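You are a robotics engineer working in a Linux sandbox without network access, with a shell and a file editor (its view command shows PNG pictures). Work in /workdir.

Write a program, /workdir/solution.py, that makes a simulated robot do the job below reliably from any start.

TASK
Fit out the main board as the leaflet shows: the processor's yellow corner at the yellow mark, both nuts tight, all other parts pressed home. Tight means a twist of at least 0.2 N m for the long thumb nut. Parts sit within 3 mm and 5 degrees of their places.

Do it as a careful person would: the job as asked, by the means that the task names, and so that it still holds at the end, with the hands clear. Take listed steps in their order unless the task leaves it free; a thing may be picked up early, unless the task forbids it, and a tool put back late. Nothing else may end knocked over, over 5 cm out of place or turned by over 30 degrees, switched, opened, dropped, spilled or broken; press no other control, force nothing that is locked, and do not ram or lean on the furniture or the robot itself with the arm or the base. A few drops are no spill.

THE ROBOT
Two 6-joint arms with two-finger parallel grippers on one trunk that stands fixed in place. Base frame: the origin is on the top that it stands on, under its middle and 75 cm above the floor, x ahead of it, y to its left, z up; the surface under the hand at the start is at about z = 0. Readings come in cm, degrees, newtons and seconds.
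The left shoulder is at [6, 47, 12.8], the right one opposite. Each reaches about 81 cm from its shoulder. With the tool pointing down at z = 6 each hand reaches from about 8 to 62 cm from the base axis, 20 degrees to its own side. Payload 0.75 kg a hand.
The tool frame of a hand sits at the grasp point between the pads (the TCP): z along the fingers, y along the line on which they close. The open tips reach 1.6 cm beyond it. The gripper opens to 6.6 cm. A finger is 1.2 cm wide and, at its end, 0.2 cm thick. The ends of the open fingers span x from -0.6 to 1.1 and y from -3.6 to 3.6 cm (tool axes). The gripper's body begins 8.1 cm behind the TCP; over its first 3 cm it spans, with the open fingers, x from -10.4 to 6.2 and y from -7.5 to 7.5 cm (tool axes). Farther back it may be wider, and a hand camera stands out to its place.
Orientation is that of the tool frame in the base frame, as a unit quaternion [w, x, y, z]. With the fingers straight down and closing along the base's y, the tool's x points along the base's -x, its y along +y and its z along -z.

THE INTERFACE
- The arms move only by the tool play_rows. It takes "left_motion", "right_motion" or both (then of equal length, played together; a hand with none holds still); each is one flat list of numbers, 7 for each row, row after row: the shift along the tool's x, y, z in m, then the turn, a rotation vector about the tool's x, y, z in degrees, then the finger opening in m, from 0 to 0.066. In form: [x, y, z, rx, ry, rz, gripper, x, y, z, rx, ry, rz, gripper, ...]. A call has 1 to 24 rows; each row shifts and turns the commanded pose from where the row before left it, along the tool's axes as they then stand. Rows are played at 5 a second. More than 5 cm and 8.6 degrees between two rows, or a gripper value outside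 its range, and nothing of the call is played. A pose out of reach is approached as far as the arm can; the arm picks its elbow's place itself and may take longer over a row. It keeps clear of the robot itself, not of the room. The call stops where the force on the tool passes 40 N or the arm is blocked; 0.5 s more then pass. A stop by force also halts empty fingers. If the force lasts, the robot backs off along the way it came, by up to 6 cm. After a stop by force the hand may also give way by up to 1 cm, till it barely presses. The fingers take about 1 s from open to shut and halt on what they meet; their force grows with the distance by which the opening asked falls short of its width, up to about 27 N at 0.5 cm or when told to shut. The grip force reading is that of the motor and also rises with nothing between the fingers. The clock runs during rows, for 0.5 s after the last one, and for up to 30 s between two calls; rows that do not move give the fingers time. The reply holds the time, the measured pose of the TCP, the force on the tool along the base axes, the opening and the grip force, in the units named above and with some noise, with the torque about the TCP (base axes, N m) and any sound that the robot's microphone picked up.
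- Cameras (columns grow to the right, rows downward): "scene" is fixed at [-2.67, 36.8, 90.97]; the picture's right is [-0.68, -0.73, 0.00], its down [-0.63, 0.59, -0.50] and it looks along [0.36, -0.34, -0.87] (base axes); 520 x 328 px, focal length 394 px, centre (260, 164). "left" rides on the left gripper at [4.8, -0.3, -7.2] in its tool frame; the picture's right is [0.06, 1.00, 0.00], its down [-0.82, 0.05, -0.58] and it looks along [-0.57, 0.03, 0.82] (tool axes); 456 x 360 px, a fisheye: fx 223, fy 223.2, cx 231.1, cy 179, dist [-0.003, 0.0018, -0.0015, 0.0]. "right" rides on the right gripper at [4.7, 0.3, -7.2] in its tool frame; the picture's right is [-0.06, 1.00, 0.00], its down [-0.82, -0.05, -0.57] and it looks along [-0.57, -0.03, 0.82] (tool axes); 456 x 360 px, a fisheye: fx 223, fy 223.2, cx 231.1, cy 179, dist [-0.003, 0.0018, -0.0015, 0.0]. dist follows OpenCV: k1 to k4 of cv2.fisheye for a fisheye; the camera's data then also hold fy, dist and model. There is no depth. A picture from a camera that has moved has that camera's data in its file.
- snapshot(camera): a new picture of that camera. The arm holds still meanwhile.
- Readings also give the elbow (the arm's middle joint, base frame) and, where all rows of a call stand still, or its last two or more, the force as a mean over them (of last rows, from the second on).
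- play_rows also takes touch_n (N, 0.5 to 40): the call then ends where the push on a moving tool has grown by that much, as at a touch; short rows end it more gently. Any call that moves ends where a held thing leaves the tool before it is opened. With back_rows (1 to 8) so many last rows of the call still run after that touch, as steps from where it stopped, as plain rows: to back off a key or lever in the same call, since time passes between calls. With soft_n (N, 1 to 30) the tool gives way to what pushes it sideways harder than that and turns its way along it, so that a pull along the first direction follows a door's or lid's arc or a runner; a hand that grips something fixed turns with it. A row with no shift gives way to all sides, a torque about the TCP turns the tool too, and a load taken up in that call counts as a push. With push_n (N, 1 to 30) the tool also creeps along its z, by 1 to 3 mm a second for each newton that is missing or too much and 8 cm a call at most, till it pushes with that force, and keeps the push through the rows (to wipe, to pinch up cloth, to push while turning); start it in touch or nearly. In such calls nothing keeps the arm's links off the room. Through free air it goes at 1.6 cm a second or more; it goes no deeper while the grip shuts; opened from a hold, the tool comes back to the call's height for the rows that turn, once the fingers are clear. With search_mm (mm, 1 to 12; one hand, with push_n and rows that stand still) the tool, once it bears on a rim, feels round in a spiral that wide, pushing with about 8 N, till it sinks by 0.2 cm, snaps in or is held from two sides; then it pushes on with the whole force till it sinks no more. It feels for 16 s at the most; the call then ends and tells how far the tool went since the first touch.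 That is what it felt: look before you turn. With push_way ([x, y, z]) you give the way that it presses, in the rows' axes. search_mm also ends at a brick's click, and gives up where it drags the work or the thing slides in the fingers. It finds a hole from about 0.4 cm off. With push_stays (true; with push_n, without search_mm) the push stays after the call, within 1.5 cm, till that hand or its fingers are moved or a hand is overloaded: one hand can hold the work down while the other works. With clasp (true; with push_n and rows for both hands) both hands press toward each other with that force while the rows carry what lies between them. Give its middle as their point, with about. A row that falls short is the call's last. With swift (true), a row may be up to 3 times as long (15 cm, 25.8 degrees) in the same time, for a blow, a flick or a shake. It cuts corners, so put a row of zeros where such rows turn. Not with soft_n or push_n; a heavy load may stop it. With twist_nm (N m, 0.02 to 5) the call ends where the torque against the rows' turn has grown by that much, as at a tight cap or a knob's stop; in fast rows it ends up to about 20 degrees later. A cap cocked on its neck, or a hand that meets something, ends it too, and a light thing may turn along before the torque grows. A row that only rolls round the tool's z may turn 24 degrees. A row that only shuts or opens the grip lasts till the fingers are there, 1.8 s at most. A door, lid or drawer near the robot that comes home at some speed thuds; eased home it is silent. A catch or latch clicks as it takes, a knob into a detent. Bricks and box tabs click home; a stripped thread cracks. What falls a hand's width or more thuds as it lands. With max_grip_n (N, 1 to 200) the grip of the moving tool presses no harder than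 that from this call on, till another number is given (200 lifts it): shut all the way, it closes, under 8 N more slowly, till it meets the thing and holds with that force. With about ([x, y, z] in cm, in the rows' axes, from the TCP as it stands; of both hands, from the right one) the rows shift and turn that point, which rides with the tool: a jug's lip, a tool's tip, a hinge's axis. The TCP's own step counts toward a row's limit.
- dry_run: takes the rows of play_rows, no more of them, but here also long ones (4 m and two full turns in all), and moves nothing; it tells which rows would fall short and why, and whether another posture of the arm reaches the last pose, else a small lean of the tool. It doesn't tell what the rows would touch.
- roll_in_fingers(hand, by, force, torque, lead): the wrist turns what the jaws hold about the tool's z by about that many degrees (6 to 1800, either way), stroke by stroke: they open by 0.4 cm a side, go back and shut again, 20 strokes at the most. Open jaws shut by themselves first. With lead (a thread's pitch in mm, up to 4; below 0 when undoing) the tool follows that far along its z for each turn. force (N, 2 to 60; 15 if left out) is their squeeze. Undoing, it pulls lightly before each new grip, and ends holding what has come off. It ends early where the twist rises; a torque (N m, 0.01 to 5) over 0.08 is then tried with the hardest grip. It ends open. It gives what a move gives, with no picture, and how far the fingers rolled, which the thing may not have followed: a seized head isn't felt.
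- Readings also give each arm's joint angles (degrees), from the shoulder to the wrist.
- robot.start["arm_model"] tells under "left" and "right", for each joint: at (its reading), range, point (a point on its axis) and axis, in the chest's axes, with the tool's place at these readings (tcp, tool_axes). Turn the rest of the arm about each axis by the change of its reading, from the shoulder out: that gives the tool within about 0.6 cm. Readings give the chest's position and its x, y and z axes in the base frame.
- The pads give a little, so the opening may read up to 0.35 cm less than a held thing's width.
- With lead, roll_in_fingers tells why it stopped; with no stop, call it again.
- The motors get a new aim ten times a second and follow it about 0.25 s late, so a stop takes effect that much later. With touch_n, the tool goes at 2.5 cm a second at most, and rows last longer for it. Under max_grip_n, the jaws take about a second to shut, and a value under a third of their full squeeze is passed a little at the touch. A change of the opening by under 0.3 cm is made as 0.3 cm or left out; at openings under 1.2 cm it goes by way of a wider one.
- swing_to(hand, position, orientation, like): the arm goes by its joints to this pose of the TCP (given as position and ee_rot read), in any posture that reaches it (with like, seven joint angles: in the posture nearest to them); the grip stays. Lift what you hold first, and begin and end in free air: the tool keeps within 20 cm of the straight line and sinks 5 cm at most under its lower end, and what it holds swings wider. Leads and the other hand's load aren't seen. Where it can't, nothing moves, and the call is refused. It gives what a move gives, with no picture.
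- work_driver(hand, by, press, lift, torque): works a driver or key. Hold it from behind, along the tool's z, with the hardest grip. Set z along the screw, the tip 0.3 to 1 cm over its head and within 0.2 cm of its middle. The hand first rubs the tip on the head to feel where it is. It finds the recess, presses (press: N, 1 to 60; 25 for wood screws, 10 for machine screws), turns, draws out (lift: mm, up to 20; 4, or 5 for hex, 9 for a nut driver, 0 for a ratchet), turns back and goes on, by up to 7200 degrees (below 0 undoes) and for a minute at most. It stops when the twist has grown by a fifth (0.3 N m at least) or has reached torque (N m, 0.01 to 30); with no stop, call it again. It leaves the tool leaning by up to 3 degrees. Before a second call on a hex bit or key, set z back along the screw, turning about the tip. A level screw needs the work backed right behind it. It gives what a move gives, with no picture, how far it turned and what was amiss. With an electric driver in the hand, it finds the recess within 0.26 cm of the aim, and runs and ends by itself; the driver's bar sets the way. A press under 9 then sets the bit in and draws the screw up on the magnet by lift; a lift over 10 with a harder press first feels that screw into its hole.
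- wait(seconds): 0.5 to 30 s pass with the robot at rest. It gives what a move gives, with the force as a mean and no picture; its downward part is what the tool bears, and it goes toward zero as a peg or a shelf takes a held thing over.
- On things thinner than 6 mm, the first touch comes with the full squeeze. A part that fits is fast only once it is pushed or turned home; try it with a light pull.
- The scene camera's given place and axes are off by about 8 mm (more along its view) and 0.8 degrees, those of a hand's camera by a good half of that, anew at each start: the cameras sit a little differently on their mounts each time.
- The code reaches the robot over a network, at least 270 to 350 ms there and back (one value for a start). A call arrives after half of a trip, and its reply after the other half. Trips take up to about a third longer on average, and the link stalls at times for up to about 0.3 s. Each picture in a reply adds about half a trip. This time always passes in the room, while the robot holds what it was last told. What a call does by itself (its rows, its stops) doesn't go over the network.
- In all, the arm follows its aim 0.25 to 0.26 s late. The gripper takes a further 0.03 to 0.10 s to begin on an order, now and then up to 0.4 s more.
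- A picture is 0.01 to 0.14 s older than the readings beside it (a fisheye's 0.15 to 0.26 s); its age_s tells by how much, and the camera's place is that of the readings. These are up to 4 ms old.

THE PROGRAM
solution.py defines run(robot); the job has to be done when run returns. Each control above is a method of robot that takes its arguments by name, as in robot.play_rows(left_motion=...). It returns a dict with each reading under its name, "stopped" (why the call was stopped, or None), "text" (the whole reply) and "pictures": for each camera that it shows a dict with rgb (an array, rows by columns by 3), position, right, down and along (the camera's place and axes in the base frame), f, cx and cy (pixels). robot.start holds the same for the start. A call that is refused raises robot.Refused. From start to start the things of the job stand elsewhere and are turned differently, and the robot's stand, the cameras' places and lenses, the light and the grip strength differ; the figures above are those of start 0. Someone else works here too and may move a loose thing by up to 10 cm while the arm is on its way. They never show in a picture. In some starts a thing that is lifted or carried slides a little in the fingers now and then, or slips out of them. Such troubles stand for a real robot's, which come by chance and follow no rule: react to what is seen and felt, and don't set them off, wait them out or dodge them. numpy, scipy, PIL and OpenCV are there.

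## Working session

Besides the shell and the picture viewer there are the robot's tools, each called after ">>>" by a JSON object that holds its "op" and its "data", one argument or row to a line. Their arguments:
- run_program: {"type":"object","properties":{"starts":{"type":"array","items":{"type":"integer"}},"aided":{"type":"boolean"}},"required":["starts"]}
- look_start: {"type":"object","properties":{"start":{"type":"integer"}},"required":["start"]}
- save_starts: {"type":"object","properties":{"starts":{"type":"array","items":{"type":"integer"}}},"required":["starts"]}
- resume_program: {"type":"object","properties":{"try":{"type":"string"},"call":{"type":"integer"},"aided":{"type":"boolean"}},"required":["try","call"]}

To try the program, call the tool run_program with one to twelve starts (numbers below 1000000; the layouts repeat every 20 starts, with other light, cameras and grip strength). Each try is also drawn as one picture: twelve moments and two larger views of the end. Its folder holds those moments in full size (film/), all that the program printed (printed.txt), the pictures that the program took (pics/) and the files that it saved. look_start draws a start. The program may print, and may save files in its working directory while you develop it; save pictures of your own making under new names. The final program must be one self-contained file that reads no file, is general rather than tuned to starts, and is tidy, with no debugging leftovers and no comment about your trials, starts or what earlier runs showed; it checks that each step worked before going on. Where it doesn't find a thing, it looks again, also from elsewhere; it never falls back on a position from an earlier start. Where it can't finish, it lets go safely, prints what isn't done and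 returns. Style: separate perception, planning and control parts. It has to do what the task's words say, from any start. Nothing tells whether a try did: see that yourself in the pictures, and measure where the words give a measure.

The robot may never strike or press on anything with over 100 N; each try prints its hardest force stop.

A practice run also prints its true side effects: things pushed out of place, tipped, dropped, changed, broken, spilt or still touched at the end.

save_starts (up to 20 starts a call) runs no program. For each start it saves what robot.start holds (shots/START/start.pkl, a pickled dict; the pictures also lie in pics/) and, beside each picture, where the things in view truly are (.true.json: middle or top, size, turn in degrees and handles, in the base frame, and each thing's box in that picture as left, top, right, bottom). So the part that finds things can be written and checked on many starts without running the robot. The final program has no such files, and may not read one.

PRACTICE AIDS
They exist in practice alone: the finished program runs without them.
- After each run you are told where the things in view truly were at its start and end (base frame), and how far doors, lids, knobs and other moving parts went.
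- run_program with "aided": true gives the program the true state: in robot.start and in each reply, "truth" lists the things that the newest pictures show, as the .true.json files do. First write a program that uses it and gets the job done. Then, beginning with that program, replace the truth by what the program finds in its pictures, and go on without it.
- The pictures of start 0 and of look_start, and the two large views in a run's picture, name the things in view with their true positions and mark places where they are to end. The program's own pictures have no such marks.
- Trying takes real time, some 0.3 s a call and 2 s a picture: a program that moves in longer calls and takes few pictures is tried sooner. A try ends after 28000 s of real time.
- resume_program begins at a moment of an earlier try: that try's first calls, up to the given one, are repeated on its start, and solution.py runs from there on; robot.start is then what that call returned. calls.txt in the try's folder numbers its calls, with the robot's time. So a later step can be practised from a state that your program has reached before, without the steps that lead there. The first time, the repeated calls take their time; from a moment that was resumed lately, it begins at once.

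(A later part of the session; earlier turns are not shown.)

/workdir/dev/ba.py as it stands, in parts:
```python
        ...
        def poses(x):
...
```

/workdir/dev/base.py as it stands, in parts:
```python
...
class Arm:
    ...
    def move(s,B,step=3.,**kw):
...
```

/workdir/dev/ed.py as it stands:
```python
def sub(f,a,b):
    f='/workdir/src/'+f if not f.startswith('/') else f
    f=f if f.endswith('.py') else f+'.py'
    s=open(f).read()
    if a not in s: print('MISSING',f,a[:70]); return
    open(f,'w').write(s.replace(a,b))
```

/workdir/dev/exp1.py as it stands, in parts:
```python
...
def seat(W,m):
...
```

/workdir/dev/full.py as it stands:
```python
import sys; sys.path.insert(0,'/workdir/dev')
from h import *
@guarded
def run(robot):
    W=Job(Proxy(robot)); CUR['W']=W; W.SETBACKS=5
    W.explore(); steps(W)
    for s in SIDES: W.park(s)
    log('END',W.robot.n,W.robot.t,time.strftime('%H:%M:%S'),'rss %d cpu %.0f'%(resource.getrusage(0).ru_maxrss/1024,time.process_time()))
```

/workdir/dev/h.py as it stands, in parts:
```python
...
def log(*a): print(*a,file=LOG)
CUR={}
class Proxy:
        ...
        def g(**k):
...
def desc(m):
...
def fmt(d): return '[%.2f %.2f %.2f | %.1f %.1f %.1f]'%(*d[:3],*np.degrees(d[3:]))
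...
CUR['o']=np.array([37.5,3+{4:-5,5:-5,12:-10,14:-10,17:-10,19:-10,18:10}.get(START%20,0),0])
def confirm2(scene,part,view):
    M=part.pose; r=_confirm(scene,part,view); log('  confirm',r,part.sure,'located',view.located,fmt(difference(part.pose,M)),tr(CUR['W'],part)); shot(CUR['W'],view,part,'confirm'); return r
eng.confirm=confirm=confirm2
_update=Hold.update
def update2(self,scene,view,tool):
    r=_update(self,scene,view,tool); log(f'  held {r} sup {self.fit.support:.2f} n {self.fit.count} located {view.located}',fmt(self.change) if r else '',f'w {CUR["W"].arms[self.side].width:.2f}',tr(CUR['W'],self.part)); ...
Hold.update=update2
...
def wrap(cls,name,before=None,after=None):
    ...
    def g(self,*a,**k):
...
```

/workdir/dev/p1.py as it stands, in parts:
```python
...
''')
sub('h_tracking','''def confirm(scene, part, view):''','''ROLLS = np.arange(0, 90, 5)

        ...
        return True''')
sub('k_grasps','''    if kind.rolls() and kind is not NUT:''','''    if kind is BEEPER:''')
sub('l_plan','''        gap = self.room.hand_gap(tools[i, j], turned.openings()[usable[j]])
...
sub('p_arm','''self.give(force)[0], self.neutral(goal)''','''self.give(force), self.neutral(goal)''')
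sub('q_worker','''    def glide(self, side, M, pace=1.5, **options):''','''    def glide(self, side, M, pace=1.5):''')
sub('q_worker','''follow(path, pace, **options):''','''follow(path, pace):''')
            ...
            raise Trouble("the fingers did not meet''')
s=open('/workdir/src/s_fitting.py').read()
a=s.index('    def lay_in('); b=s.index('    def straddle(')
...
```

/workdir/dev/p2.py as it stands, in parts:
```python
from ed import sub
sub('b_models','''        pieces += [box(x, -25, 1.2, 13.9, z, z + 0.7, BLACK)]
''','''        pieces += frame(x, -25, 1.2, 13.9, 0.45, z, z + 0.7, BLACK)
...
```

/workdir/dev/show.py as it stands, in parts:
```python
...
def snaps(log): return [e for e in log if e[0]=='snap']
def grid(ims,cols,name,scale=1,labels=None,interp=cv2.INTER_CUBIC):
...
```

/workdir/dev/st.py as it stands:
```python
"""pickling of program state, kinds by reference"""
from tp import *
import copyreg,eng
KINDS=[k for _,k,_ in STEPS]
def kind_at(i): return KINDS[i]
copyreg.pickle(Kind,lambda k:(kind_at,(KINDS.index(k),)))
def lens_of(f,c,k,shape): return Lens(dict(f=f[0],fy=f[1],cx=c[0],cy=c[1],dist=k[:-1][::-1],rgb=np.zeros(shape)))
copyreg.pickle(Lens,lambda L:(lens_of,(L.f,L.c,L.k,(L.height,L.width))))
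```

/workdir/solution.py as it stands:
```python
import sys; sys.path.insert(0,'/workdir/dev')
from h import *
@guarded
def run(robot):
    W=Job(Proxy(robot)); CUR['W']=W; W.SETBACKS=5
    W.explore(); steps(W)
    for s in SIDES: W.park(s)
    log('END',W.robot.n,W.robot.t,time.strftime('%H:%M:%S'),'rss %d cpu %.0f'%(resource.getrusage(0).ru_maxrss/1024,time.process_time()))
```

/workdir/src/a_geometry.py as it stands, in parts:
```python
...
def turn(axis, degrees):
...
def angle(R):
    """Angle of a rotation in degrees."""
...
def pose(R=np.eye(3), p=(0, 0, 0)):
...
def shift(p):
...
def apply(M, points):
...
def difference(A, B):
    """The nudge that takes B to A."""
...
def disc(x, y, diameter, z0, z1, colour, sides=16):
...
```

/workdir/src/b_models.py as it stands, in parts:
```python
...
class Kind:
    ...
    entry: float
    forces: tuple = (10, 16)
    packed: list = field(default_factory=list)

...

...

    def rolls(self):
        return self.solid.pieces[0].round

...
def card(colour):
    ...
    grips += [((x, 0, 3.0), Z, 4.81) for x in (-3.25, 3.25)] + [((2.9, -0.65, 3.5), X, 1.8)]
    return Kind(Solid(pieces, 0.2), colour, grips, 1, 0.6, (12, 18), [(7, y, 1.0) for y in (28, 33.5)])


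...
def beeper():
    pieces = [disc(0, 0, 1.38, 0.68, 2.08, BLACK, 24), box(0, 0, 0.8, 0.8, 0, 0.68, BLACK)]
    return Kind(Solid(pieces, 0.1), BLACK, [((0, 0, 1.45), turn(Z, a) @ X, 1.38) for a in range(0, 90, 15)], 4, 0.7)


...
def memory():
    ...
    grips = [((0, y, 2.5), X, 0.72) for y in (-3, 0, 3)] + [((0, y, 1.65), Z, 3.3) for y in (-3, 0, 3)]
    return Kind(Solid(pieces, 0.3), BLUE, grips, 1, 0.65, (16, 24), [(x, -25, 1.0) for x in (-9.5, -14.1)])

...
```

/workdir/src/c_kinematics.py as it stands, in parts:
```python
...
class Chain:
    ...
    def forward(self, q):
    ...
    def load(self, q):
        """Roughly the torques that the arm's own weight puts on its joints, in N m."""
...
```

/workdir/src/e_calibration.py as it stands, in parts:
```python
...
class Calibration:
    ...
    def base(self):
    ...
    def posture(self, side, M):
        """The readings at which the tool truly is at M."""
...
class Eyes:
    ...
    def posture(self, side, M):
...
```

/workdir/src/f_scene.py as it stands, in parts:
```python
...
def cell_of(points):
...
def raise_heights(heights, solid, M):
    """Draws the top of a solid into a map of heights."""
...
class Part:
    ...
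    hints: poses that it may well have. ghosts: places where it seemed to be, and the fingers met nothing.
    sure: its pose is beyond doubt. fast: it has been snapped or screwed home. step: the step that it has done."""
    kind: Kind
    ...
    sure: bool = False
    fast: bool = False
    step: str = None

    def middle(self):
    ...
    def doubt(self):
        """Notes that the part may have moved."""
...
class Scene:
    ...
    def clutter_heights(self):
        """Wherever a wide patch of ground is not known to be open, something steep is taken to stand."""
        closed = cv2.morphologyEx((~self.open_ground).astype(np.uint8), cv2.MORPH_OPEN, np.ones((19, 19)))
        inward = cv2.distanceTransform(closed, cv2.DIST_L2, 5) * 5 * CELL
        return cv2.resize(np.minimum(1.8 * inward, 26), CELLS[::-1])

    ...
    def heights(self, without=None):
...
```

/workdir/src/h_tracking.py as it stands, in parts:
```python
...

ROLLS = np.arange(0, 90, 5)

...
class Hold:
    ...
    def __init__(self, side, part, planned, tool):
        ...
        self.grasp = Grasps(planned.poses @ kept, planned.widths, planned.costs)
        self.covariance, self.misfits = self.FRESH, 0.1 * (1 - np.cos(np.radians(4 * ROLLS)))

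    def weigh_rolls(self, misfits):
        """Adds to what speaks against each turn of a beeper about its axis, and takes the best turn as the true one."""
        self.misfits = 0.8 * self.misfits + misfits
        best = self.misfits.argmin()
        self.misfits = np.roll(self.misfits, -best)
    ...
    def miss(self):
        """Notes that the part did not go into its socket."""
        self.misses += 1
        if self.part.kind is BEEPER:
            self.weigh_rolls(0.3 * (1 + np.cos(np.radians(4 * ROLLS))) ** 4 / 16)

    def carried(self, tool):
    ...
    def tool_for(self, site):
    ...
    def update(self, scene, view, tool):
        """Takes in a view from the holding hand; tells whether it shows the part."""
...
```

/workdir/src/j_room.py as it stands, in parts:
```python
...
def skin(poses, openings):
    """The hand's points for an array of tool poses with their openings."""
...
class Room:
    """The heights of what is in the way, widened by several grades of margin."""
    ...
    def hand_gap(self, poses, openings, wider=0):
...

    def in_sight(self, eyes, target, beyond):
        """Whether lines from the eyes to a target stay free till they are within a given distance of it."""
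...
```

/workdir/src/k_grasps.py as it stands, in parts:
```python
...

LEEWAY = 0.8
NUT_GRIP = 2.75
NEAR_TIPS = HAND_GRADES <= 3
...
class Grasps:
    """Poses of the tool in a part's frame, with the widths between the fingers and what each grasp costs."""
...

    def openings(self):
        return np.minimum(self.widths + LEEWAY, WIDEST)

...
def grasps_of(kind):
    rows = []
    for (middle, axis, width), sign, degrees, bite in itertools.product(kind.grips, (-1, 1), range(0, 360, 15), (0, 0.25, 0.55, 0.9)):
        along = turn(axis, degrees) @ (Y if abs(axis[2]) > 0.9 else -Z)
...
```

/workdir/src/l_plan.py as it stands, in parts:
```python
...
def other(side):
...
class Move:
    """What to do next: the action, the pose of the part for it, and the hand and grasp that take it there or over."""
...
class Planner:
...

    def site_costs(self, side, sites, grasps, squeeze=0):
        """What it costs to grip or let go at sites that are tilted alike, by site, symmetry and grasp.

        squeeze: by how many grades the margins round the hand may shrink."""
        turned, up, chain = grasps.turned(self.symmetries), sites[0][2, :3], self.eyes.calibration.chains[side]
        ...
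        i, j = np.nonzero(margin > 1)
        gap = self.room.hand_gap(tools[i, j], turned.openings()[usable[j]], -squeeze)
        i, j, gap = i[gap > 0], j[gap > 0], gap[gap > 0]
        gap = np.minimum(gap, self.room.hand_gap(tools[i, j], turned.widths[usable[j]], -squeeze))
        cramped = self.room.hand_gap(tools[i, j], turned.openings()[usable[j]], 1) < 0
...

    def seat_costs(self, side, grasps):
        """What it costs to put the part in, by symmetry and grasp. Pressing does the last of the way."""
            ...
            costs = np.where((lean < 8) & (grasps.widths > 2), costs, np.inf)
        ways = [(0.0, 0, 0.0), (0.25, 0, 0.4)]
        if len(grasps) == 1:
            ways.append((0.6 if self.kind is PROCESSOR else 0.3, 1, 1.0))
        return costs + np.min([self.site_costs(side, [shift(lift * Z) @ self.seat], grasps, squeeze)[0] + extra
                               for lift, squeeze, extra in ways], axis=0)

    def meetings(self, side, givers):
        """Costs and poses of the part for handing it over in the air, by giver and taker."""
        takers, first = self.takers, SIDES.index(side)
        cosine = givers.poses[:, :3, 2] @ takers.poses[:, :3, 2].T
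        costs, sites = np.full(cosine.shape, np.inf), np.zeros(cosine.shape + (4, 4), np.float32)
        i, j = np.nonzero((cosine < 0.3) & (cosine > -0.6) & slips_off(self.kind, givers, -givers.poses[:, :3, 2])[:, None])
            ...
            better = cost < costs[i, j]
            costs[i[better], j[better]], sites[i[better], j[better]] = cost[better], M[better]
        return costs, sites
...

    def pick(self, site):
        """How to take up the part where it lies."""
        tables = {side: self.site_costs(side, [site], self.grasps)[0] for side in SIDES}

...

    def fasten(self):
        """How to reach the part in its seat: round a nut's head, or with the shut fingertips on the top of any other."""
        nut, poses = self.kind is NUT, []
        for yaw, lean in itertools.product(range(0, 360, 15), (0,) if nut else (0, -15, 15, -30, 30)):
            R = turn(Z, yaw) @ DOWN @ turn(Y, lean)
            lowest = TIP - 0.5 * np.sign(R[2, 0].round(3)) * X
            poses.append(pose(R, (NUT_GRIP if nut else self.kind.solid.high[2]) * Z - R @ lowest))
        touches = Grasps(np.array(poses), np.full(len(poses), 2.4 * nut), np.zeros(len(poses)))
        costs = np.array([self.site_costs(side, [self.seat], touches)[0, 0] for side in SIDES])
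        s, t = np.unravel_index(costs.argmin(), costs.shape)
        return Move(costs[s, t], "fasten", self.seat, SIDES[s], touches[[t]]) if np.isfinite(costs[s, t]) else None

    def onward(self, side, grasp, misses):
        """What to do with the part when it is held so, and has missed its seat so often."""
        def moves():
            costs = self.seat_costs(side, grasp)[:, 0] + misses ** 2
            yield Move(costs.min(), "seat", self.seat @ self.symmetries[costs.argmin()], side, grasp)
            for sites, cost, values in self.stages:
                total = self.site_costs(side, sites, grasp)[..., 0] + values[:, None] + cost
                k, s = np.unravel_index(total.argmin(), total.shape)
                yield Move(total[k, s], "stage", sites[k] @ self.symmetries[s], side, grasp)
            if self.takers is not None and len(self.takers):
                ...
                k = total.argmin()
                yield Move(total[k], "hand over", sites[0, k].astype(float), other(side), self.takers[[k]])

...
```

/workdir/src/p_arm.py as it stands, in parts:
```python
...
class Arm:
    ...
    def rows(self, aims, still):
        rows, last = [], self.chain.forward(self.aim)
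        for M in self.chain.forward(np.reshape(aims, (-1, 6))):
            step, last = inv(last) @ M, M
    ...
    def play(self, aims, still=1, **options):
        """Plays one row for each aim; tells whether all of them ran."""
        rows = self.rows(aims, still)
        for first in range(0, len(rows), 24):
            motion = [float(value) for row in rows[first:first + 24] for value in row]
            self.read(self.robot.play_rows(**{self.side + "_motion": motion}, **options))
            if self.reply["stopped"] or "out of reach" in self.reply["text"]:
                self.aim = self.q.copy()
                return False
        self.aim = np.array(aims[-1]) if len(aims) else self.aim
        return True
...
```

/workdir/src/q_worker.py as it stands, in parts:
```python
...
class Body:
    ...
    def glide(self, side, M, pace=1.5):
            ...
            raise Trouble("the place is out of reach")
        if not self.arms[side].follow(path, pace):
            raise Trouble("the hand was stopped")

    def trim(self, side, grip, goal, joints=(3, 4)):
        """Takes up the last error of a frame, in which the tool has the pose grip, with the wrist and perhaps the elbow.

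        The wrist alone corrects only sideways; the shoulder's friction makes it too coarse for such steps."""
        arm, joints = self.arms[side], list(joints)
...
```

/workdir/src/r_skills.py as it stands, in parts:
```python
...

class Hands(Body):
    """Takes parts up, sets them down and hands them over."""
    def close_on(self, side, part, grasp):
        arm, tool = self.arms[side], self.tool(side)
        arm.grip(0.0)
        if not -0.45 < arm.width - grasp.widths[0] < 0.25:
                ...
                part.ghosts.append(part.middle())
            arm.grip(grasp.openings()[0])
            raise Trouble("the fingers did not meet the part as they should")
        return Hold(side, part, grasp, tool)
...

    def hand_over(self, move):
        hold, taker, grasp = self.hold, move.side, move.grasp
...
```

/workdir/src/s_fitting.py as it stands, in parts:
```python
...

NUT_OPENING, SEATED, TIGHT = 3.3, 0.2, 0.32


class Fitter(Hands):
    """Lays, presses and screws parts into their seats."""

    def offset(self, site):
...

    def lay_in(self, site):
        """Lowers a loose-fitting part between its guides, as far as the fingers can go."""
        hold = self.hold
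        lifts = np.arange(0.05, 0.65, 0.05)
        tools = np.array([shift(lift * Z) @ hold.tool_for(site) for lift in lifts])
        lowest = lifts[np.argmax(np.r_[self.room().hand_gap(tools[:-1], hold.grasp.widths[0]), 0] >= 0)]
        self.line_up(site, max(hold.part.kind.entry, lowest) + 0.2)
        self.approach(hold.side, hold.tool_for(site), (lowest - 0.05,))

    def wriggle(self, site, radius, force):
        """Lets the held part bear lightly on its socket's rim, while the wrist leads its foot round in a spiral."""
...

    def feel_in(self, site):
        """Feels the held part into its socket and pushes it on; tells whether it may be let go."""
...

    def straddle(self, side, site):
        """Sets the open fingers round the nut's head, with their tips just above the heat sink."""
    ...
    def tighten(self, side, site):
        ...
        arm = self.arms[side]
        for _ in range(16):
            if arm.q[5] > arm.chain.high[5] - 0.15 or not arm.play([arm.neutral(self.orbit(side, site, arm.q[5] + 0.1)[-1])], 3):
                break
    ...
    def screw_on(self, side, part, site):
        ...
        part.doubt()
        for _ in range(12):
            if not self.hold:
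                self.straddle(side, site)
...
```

View /workdir/v/a.png

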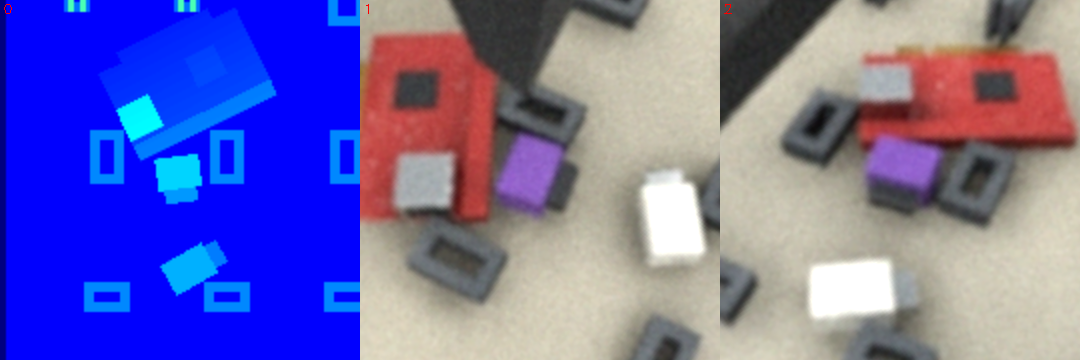

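```bash
cd /workdir/dev; grep "\[67\]" ../runs/023_start2/log.txt | cut -c1-500; ls ../runs/023_start2/pics | grep png | sed -n 22,30p | tr '\n' ' '; cat > t25.py <<'E'
import os; os.chdir('/tmp'); import sys; sys.path.insert(0,'/workdir/dev')
from h import *
W,n,x=pickle.load(open('/workdir/runs/023_start2/cp_1.pkl','rb')); p=W.scene.parts[1]
H=np.maximum(W.scene.heights(),W.scene.clutter); im=cv2.applyColorMap((H[::-1,::-1]*12).clip(0,255).astype(np.uint8),cv2.COLORMAP_JET)[...,::-1].copy()
P=Planner(W.eyes,W.scene,p,shift(STEPS[1][2]),lambda n:np.zeros(n)); m=P.pick(p.pose); T=m.site@m.grasp.poses[0]; print(desc(m),np.degrees(W.eyes.posture(m.side,T)),T[:3,:3].round(2))
S=skin(T[None],m.grasp.openings())[0]; i,j=cell_of(S)
for a,b,z in zip(i,j,S[:,2]): cv2.circle(im,(int(1119-b),int(739-a)),2,(255,255,255),-1)
grid([cv2.resize(im,None,fx=0.55,fy=0.55),cv2.imread('/workdir/runs/023_start2/pics/000_scene.png')[...,::-1]],2,'a')
E
python3 t25.py
```

```text
   [67] play_rows {'left_motion': 2}   left hand out of reach, approached as far as the arm can: row 1 (row 1: the arm can't take that pose from this posture; short by 0.0 cm and 4.0 degrees)
052_right.png 055_right.png 062_right.png 064_right.png 072_right.png 076_left.png 087_left.png 090_left.png 092_left.png Traceback (most recent call last):
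  File "/workdir/dev/t25.py", line 5, in <module>
    P=Planner(W.eyes,W.scene,p,shift(STEPS[1][2]),lambda n:np.zeros(n)); m=P.pick(p.pose); T=m.site@m.grasp.poses[0]; print(desc(m),np.degrees(W.eyes.posture(m.side,T)),T[:3,:3].round(2))
                                                                           ~~~~~~^^^^^^^^
  File "/workdir/dev/h.py", line 77, in g
    if after: after(self,r,*a,**k)
              ~~~~~^^^^^^^^^^^^^^^
  File "/workdir/dev/h.py", line 80, in <lambda>
    for _n in ('onward','pick','fasten'): wrap(Planner,_n,None,lambda P,m,*a:(log(' >',CUR['W'].robot.n,desc(m) if m else 'NO MOVE'),CUR.update(site=m.site) if m else 0))
                                                                                       ~~~^^^^^
KeyError: 'W'
```

```bash
cd /workdir/dev; sed -i "s/p=W.scene.parts\[1\]/p=W.scene.parts[1]; CUR['W']=W; W.robot=type('R',(),{'n':0})/" t25.py; sed -i "s#grid(\[cv2.resize(im,None,fx=0.55,fy=0.55),#grid([cv2.resize(im,None,fx=0.5,fy=0.5),cv2.imread('/workdir/runs/023_start2/pics/076_left.png')[...,::-1],#; s/\],2,'a')/],3,'a')/" t25.py; python3 t25.py
```

```text
pick l w1.4 t35 c4.8 [-13.472  53.781  50.462 -34.464  83.233 -37.616] [[-0.8  -0.56 -0.23]
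 [-0.38  0.76 -0.53]
 [ 0.47 -0.33 -0.82]]
```

View /workdir/v/a.png

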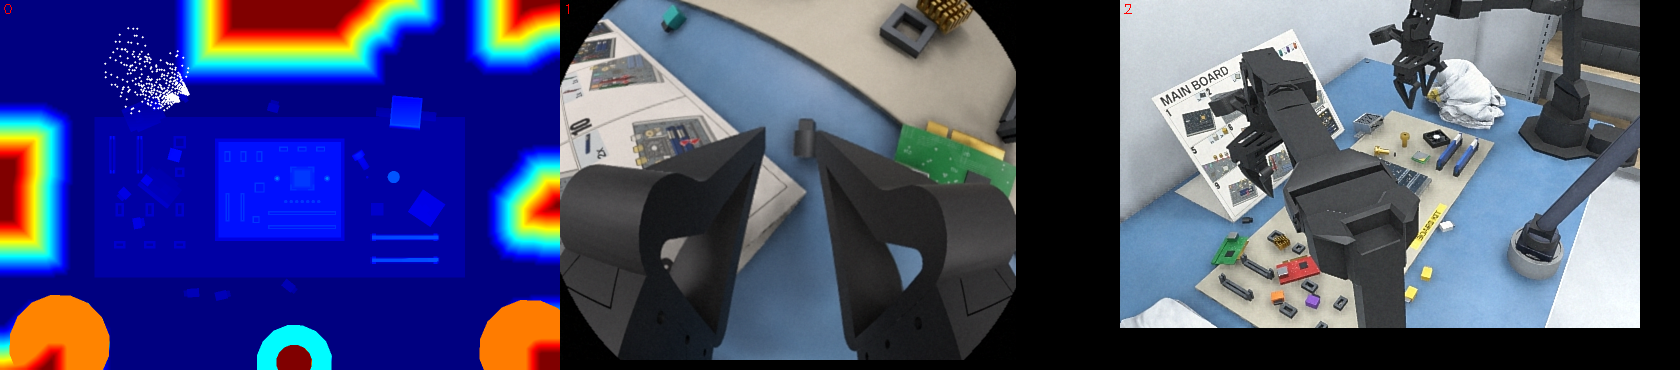

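```bash
cd /workdir/dev; ./lg.sh 023_start1 148 156 all | cut -c1-110;  ./lg.sh 023_start1 258 266 all | cut -c1-110; python3 - <<'E'
import re,glob,numpy as np
E=[]
for f in glob.glob('/workdir/runs/023_start*/log.txt'):
    L=open(f).read().split('\n')
    for k,l in enumerate(L):
        m=re.search(r'held True.*T err\[(.*?)\]',l)
        if m: E.append([float(x) for x in m.group(1).split()])
E=np.array(E); print(len(E),np.median(E,0),np.percentile(np.abs(E),[50,90,98],axis=0))
E
```

```text
 glide 148 err [-.06 .01 -.08 | -.2 0 -.2] F [-.4, -.5, -7.8]
STEP 3 teal module call 148
 > 148 pick l w2.2 t1 c4.3
 confirm ok [.01 -.01 -.02 | -.3 .2 .1] T[0 .01 -.01] yaw 94/4 tilt 90/89
 glide 151 err [-.01 -.17 .09 | -.2 .3 .1] F [2.4, -2.1, 4.9]
 glide 152 err [-.07 -.09 0 | .0 .3 .1] F [4, -2.3, 4.9]
 glide 153 err [-.01 -.06 -.08 | .0 .3 .1] F [4.8, -1.9, 5.3]
 glide 155 err [.02 -.04 -.19 | 0 .0 -.1] F [-.4, .1, -7.9]
 held .62 n 55 [-.08 0 -.33 | 0 .8 .1] w 2.08 T[.02 .11 -.17] yaw 85/4 tilt 90/88
 > 156 NO MOVE
!! 156 teal module: there is no way to its seat
 > 258 pick l w2.3 t15 c4.7
 confirm ok [0 0 0 | 0 -.1 0] T[-.02 .04 -.01] yaw 157/-117 tilt 90/89
 glide 261 err [.04 0 .08 | -.2 -.1 -.5] F [1.2, -2.7, 6.4]
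 glide 262 err [0 .02 .05 | -.1 .1 -.2] F [1.9, -1.6, 5]
 glide 263 err [.08 .19 -.04 | .0 -.2 .4] F [1.3, -1.7, 5]
 glide 265 err [-.08 .10 .05 | -.2 .1 -.6] F [-1.3, .8, -8.2]
 held .80 n 45 [.16 .02 -.29 | .0 -8.7 .3] w 2.20 T[.06 .03 .21] yaw 80/-118 tilt 90/89
 > 266 NO MOVE
!! 266 orange module: there is no way to its seat
90 [ 0.02   0.025 -0.05 ] [[0.035  0.05   0.075 ]
 [0.11   0.15   0.171 ]
 [0.361  0.7088 0.3358]]
```

```bash
cd /workdir/dev; cat > p3.py <<'E'
from ed import sub
# clutter: sheer at the sides
sub('f_scene','''        """Wherever a wide patch of ground is not known to be open, something steep is taken to stand."""''','''        """Wherever a wide patch of ground is not known to be open, something is taken to stand: steep in front, sheer at its sides."""''')
sub('f_scene','''        inward = cv2.distanceTransform(closed, cv2.DIST_L2, 5) * 5 * CELL
''','''        inward = cv2.distanceTransform(np.repeat(closed, 8, axis=1), cv2.DIST_L2, 5)[:, 4::8] * 5 * CELL
''')
sub('f_scene','''    sure: its pose is beyond doubt. fast: it has been snapped or screwed home. step: the step that it has done."""''','''    sure: its pose is beyond doubt. fast: it has been snapped or screwed home. misses: how often it has missed its seat.
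    step: the step that it has done."""''')
sub('f_scene','''    fast: bool = False
''','''    fast: bool = False
    misses: int = 0
''')
sub('b_models','''box(0, 0, 0.8, 0.8, 0, 0.68, BLACK)]
''','''box(0, 0, 0.8, 0.8, 0, 0.68, BLACK), disc(0, 0, 0.24, 2.0, 2.085, SLATE, 10)]
''')
sub('b_models','''    forces: tuple = (10, 16)''','''    forces: tuple = (11, 17, 23)''')
sub('b_models','''0.6, (12, 18),''','''0.6, (12, 18, 24),''')
sub('b_models','''0.65, (16, 24),''','''0.65, (14, 21, 28),''')
sub('b_models','''    def rolls(self):''','''    def snaps(self):
        return len(self.forces) > 1

    def rolls(self):''')
# grasps
sub('k_grasps','''LEEWAY = 0.8
''','''LEEWAY, SCANT = 0.8, 0.45
''')
sub('k_grasps','''    def openings(self):
        return np.minimum(self.widths + LEEWAY, WIDEST)''','''    def openings(self, leeway=LEEWAY):
        return np.minimum(self.widths + leeway, WIDEST)''')
sub('k_grasps','''(0, 0.25, 0.55, 0.9)''','''(-0.3, 0, 0.25, 0.55, 0.9)''')
sub('l_plan','''    def site_costs(self, side, sites, grasps, squeeze=0):
        """What it costs to grip or let go at sites that are tilted alike, by site, symmetry and grasp.

        squeeze: by how many grades the margins round the hand may shrink."""''','''    def site_costs(self, side, sites, grasps, scant=False):
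        """What it costs to grip or let go at sites that are tilted alike, by site, symmetry and grasp.

        scant: the fingers open less, and the margins round the hand shrink."""''')
sub('l_plan','''        gap = self.room.hand_gap(tools[i, j], turned.openings()[usable[j]], -squeeze)''','''        gap = self.room.hand_gap(tools[i, j], turned.openings(SCANT if scant else LEEWAY)[usable[j]], -scant)''')
sub('l_plan','''turned.widths[usable[j]], -squeeze))''','''turned.widths[usable[j]], -scant))''')
sub('l_plan','''    def seat_costs(self, side, grasps):''','''    def eased_costs(self, side, sites, grasps, ways):
        """The least cost over several ways: how far above the site, whether with scant room, and what that adds."""
        return np.min([self.site_costs(side, shift(lift * Z) @ sites, grasps, scant) + extra for lift, scant, extra in ways], axis=0)

    def seat_costs(self, side, grasps):''')
sub('l_plan','''        ways = [(0.0, 0, 0.0), (0.25, 0, 0.4)]
        if len(grasps) == 1:
            ways.append((0.6 if self.kind is PROCESSOR else 0.3, 1, 1.0))
        return costs + np.min([self.site_costs(side, [shift(lift * Z) @ self.seat], grasps, squeeze)[0] + extra
                               for lift, squeeze, extra in ways], axis=0)
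''','''        ways = [(0, False, 0), (0.25, False, 0.4)]
        if len(grasps) == 1:
            ways.append((0.6 if self.kind is PROCESSOR else 0.3, True, 1))
        return costs + self.eased_costs(side, [self.seat], grasps, ways)[0]
''')
sub('l_plan','''        tables = {side: self.site_costs(side, [site], self.grasps)[0] for side in SIDES}''','''        tables = {side: self.eased_costs(side, [site], self.grasps, [(0, False, 0), (0, True, 2.5)])[0] for side in SIDES}''')
sub('l_plan','''                total = self.site_costs(side, sites, grasp)[..., 0] + values[:, None] + cost''','''                ways = [(0, False, 0), (0.3, False, 0.7), (0.9, True, 4)]
                total = self.eased_costs(side, sites, grasp, ways)[..., 0] + np.minimum(values, 30)[:, None] + cost''')
s=open('/workdir/src/l_plan.py').read(); a=s.index('    def fasten(self):'); b=s.index('    def onward(')
s=s[:a]+'''    def fasten(self):
        """How to reach the part in its seat: round a nut's head, or with both fingertips spread along the top of any other."""
        kind, nut, poses = self.kind, self.kind is NUT, []
        size = kind.solid.high - kind.solid.low
        along = 90 * (size[0] > size[1] + 0.1)
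        width, height = (2.4, NUT_GRIP) if nut else (np.clip(size[:2].max() - 1.0, 0, 5.4), kind.solid.high[2])
        for yaw, lean in itertools.product(range(0, 360, 15 if kind.rolls() else 360 // max(kind.turns, 2)), (0,) if nut else (0, -15, 15, -30, 30)):
            R = turn(Z, along + yaw) @ DOWN @ turn(Y, lean)
            lowest = TIP - 0.5 * np.sign(R[2, 0].round(3)) * X
            poses.append(pose(R, height * Z - R @ lowest))
        touches = Grasps(np.array(poses), np.full(len(poses), width), np.zeros(len(poses)))
        costs = np.array([self.site_costs(side, [self.seat], touches, not nut)[0, 0] - 20 * touches.poses[:, 2, 2].clip(-1, 0) ** 2 for side in SIDES])
        s, t = np.unravel_index(costs.argmin(), costs.shape)
        return Move(costs[s, t], "fasten", self.seat, SIDES[s], touches[[t]]) if np.isfinite(costs[s, t]) else None

'''+s[b:]
open('/workdir/src/l_plan.py','w').write(s)
sub('l_plan','''[0, 0] - 20 * touches.poses[:, 2, 2].clip(-1, 0) ** 2 for side in SIDES])''','''[0, 0] for side in SIDES])
        costs += 20 * (1 + touches.poses[:, 2, 2])''')
# arm
sub('p_arm','''        rows = self.rows(aims, still)
''','''        aims = np.clip(np.reshape(aims, (-1, 6)), self.chain.low + 0.005, self.chain.high - 0.005)
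        rows = self.rows(aims, still)
''')
sub('p_arm','''self.chain.forward(np.reshape(aims, (-1, 6))):''','''self.chain.forward(aims):''')
sub('p_arm','''            if self.reply["stopped"] or "out of reach" in self.reply["text"]:
                self.aim = self.q.copy()
                return False
        self.aim = np.array(aims[-1]) if len(aims) else self.aim''','''            if self.reply["stopped"]:
                self.aim = self.q.copy()
                return False
            if "out of reach" in self.reply["text"]:
                self.relax()
                return False
        self.aim = aims[-1] if len(aims) else self.aim''')
sub('q_worker','''        if not self.arms[side].follow(path, pace):
            raise Trouble("the hand was stopped")

    def trim''','''        if not self.arms[side].follow(path, pace):
            raise Trouble("the hand was stopped")
        if np.linalg.norm(self.tool(side)[:3, 3] - M[:3, 3]) > 1.5:
            self.arms[side].relax()
            raise Trouble("the hand was held up")

    def trim''')
# tracking
sub('h_tracking','''ROLLS = np.arange(0, 90, 5)''','''ROLLS = np.arange(0, 90, 3)''')
sub('h_tracking','''self.FRESH, 0.1 * (1 -''','''self.FRESH, 0.2 * (1 -''')
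sub('h_tracking','''        self.misfits = 0.8 * self.misfits + misfits
''','''        self.misfits = self.misfits + misfits * (misfits.max() > 0.25)
''')
sub('h_tracking','''        self.misses += 1
        if self.part.kind is BEEPER:
            self.weigh_rolls(0.3 * (1 + np.cos(np.radians(4 * ROLLS))) ** 4 / 16)''','''        self.misses, self.part.misses = self.misses + 1, self.part.misses + 1
        if self.part.kind is BEEPER:
            self.weigh_rolls(1.0 * (np.minimum(ROLLS, 90 - ROLLS) < 18))''')
# skills
s=open('/workdir/src/r_skills.py').read(); a=s.index('    def pick(self'); b=s.index('    def hand_over(')
s=s[:a]+'''    def opening_at(self, tool, grasp, most):
        """How far the fingers can open round a part, with the tool at a pose."""
        room = self.room(grasp)
        for leeway, wider in ((1.8, 1), (1.3, 1), (LEEWAY, 0)):
            if leeway <= most and room.hand_gap(tool[None], grasp.openings(leeway), wider)[0] > 0:
                return grasp.openings(leeway)[0]
        return grasp.openings(SCANT)[0]

    def pick(self, part, move):
        side, grasp = move.side, move.grasp
        part.pose = move.site
        target = part.pose @ grasp.poses[0]
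        self.arms[side].opening = Room(self.scene, part).opening_for(target, grasp, 1.8)
        self.travel(side, self.eyes.posture(side, shift(HOVER * Z) @ target))
        self.see_resting(side, part)
        if has_strayed(part.pose @ grasp.poses[0], target):
            return
        part.doubt()
        self.approach(side, part.pose @ grasp.poses[0], (1.3, 0.45, 0, 0))
        self.hold, part.fast = self.close_on(side, part, grasp), False
        self.rise(side, HOVER)
        self.see_held()

    def release(self):
        hold, tool = self.hold, self.tool(self.hold.side)
        opening = self.room().opening_for(shift(0.2 * Z) @ tool, hold.grasp, LEEWAY)
        self.hold, hold.part.pose = None, hold.carried(tool)
        hold.part.doubt()
        self.arms[hold.side].grip(opening)

    def hover_over(self, site, height):
        """Carries the held part over a site; tells whether it still sits in the fingers as was reckoned."""
        hold, target = self.hold, self.hold.tool_for(site)
        self.travel(hold.side, self.eyes.posture(hold.side, shift(height * Z) @ target))
        self.see_held()
        return not has_strayed(hold.tool_for(site), target)

    def lowest_lift(self, site):
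        """How near to a site the fingers let the held part be lowered."""
        lifts = np.arange(0, 1.0, 0.05)
        tools = np.array([shift(lift * Z) @ self.hold.tool_for(site) for lift in lifts[:-1]])
        return lifts[np.argmax(np.r_[self.room().hand_gap(tools, self.hold.grasp.widths[0], -1), 0] >= 0)]

    def stage(self, site):
        hold = self.hold
        if self.hover_over(site, 2.2):
            self.approach(hold.side, hold.tool_for(site), self.lowest_lift(site) + np.array([0.8, 0.25, -0.1]))
            self.release()
            self.rise(hold.side, HOVER)
            self.see_resting(hold.side, hold.part)

'''+s[b:]
a=s.index('    def opening_at('); b=s.index('    def pick(self'); s=s[:a]+s[b:]
s=s.replace('''class Hands(Body):''','''def has_strayed(tool, planned):
    return np.linalg.norm(apply(tool, TIP) - apply(planned, TIP)) > 0.35 or angle(inv(tool) @ planned) > 8


class Hands(Body):''')
s=s.replace('''        arm, tool = self.arms[side], self.tool(side)
        arm.grip(0.0)''','''        arm, tool, opening = self.arms[side], self.tool(side), self.arms[side].opening
        arm.grip(0.0)''').replace('''            arm.grip(grasp.openings()[0])
            raise Trouble("the fingers did not meet''','''            arm.grip(opening)
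            raise Trouble("the fingers did not meet''')
open('/workdir/src/r_skills.py','w').write(s)
sub('j_room','''    def in_sight(''','''    def opening_for(self, tool, grasp, most):
        """How far the fingers should open round a part, with the tool at a pose: by the most leeway that there is room for."""
        for leeway, wider in ((1.8, 1), (1.3, 1), (LEEWAY, 0)):
            if leeway <= most and self.hand_gap(tool[None], grasp.openings(leeway), wider)[0] > 0:
                return grasp.openings(leeway)[0]
        return grasp.openings(SCANT)[0]

    def in_sight(''')
s=open('/workdir/src/s_fitting.py').read()
a=s.index('    def lay_in('); b=s.index('    def wriggle(')
s=s[:a]+'''    def lay_in(self, site):
        """Lowers a loose-fitting part between its guides, as far as the fingers can go."""
        hold, lowest = self.hold, self.lowest_lift(site)
        self.line_up(site, max(hold.part.kind.entry, lowest) + 0.2)
        self.approach(hold.side, hold.tool_for(site), (lowest,))

'''+s[b:]
a=s.index('    def feel_in('); b=s.index('    def straddle(')
s=s[:a]+'''    def press(self, side, target, forces):
        """Pushes the tool down toward a pose, harder step by step till something snaps, and takes up its sideways drift."""
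        arm, drift = self.arms[side], np.zeros(3)
        for force in forces:
            if not arm.snapped:
                arm.bear(self.eyes.posture(side, shift(-drift) @ target), force)
                drift += np.clip(apply(self.tool(side), TIP) - apply(target, TIP), -0.3, 0.3) * [1, 1, 0]

    def feel_in(self, site):
        """Feels the held part into its socket and pushes it on; tells whether it may be let go."""
        hold = self.hold
        kind, arm = hold.part.kind, self.arms[hold.side]
        arm.snapped = False
        for attempt, (yaw, radius, force) in enumerate(ROUND_TRIES if kind is BEEPER else TRIES):
            turned, target = site @ pose(turn(Z, yaw)), hold.tool_for(site)
            if attempt:
                self.rise(hold.side, 1.2)
                self.see_held()
                if has_strayed(hold.tool_for(site), target):
                    return False
            self.line_up(turned, kind.entry + 0.3)
            self.wriggle(turned, radius, force)
            if self.offset(site)[2] < kind.entry - 0.1:
                self.press(hold.side, hold.tool_for(turned), kind.forces)
            if arm.snapped or ((hold.part.misses or not kind.snaps()) and kind is not BEEPER and self.is_in(site, kind.entry - 0.3)):
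                return True
        return False

    def put_in(self, site):
        hold = self.hold
        side, part = hold.side, hold.part
        part.hints["seat"] = site
        if not self.hover_over(site, part.kind.entry + 1.5):
            return
        if part.kind is PROCESSOR:
            self.lay_in(site)
        elif not self.feel_in(site):
            hold.miss()
            raise Trouble("the part did not go into its socket")
        if part.kind is NUT:
            self.screw_on(side, part, site)
        else:
            self.release()
        self.withdraw(side, part, site)

    def withdraw(self, side, part, site):
        """Takes the hand off a part at its seat and checks on the part; one that has snapped in and not popped out again is home."""
        self.rise(side, HOVER)
        if self.arms[side].snapped and part.kind.snaps():
            part.pose, part.fast, part.sure = site, True, True
        else:
            self.see_resting(side, part)

    def fasten(self, part, move):
        """Screws or presses home a part that stands loose in its socket."""
        side, arm, target = move.side, self.arms[move.side], move.site @ move.grasp.poses[0]
        arm.opening, arm.snapped = NUT_OPENING if part.kind is NUT else move.grasp.widths[0], False
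        self.travel(side, self.eyes.posture(side, shift(HOVER * Z) @ target))
        self.see_resting(side, part)
        part.doubt()
        if part.kind is NUT:
            self.approach(side, target, (2.0, 1.0, 0.3))
            self.screw_on(side, part, move.site)
        else:
            height = part.pose[2, 3] - move.site[2, 3]
            self.approach(side, target, (height + 0.7, height + 0.15))
            self.trim(side, shift(-TIP), target @ shift(TIP))
            self.press(side, target, part.kind.forces + (part.kind.forces[-1] + 5,))
        self.withdraw(side, part, move.site)

'''+s[b:]
s=s.replace('''NUT_OPENING, SEATED, TIGHT = 3.3, 0.2, 0.32
''','''NUT_OPENING, SEATED, TIGHT = 3.3, 0.2, 0.32

# Tries at a socket: the turn in degrees, the spiral's radius and the force. A round part's turn is not known so well.
TRIES = [(0, 0.22, 3), (0, 0.34, 5)]
ROUND_TRIES = [(yaw, 0.22, 4) for yaw in (0, 6, -6, 12, -12)]
''')
open('/workdir/src/s_fitting.py','w').write(s)
sub('t_job','''        for _ in range(12):
            hold = self.hold''','''        for _ in range(16):
            hold = self.hold''')
sub('/workdir/dev/h.py','''def confirm2(scene,part,view):
    M=part.pose;''','''def dump(tag,scene,part,view,**k):
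    os.makedirs('data',exist_ok=True); T=getattr(CUR['W'].robot,'truth',None)
    pickle.dump(dict(view=view,poses=[p.pose for p in scene.parts],i=scene.parts.index(part),truth=T,o=CUR['o'],**k),open(f"data/{CUR['W'].robot.n:04d}_{tag}.pkl",'wb'))
def confirm2(scene,part,view):
    dump('confirm',scene,part,view); M=part.pose;''')
sub('/workdir/dev/h.py','''    r=_update(self,scene,view,tool);''','''    dump('held',scene,self.part,view,tool=tool,grasp=self.grasp,cov=self.covariance); r=_update(self,scene,view,tool);''')
sub('/workdir/dev/h.py','''SL=[]''','''wrap(Hands,'close_on',lambda W,side,*a:CUR.update(t0=W.tool(side)),lambda W,r,side,p,g:log('   closed',fmt(difference(CUR['t0'],p.pose@g.poses[0])),'then',fmt(difference(W.tool(side),CUR['t0']))))
SL=[]''')
sub('/workdir/dev/full.py','W.SETBACKS=5','W.SETBACKS=7')
E
python3 p3.py; cat > t26.py <<'E'
import os; os.chdir('/tmp'); import sys; sys.path.insert(0,'/workdir/dev')
from h import *
for f in sys.argv[1:]:
    W,n,x=pickle.load(open(f'/workdir/runs/{f}/cp_0.pkl','rb')); CUR['W']=W; W.robot=type('R',(),{'n':0}); S=W.scene; out=[]; t=time.time()
    S.clutter=raise_heights(S.clutter_heights(),STANDS,W.eyes.calibration.base())
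    for p,(n,k,s) in zip(S.parts,STEPS):
        if p.pose is not None:
            P=Planner(W.eyes,S,p,shift(s),lambda n:np.zeros(n)); m=P.pick(p.pose); g=P.fasten() if k.forces or k is NUT else 0
            out.append((f'{m.cost:.1f}' if m else n+' NONE')+(' NOFASTEN' if g is None else ''))
        p.pose=shift(s)
    print(f,' '.join(out),round(time.time()-t),resource.getrusage(0).ru_maxrss//1024)
E
python3 t26.py 023_start7 023_start1 023_start4 & python3 t26.py 023_start2 023_start6 023_start9; wait
```

```text
023_start7 1.9 3.8 3.9 2.9 4.9 2.0 4.7 4.8 3.1 0.5 3.4 3.1 0.6 0.4 0.5 8.1 7.7 89 515
023_start1 1.9 4.0 0.3 4.5 3.3 2.8 2.4 2.2 4.0 0.4 4.0 3.1 0.6 0.4 0.4 7.7 8.2 68 538
023_start4 1.6 4.2 0.3 4.6 2.3 3.0 5.1 3.9 4.0 0.3 0.7 3.4 0.4 0.3 0.4 7.8 7.4 64 538
023_start2 1.8 5.1 0.3 4.6 4.3 2.4 5.5 3.2 5.0 0.5 3.6 5.3 0.6 0.4 0.4 9.1 7.7 90 523
023_start6 1.9 3.0 3.8 3.1 1.8 3.2 4.6 2.4 2.4 0.5 4.0 3.3 0.6 0.4 0.5 8.2 0.6 78 523
023_start9 1.8 5.4 3.2 4.9 4.6 4.9 2.5 4.7 3.4 0.4 3.4 0.3 0.6 0.4 0.5 0.4 7.7 73 528
```

```bash
cd /workdir/dev; cat > p4.py <<'E'
from ed import sub
sub('l_plan','''        """Costs and poses of the part for handing it over in the air, by giver and taker."""''','''        """Costs of handing the part over in the air, by giver and taker; and for a single giver its poses, by taker."""''')
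sub('l_plan','''np.zeros(cosine.shape + (4, 4), np.float32)''','''np.zeros((len(takers), 4, 4))''')
sub('l_plan','''sites[i[better], j[better]] =''','''sites[j[better]] =''')
sub('l_plan','''sites[0, k].astype(float)''','''sites[k]''')
E
python3 p4.py; python3 t26.py 023_start1; cp full.py ../solution.py; free -m | head -2
```

```text
023_start1 1.9 4.0 0.3 4.5 3.3 2.8 2.4 2.2 4.0 0.4 4.0 3.1 0.6 0.4 0.4 7.7 8.2 74 523
               total        used        free      shared  buff/cache   available
Mem:            3984         342        3485          13         383        3642
```

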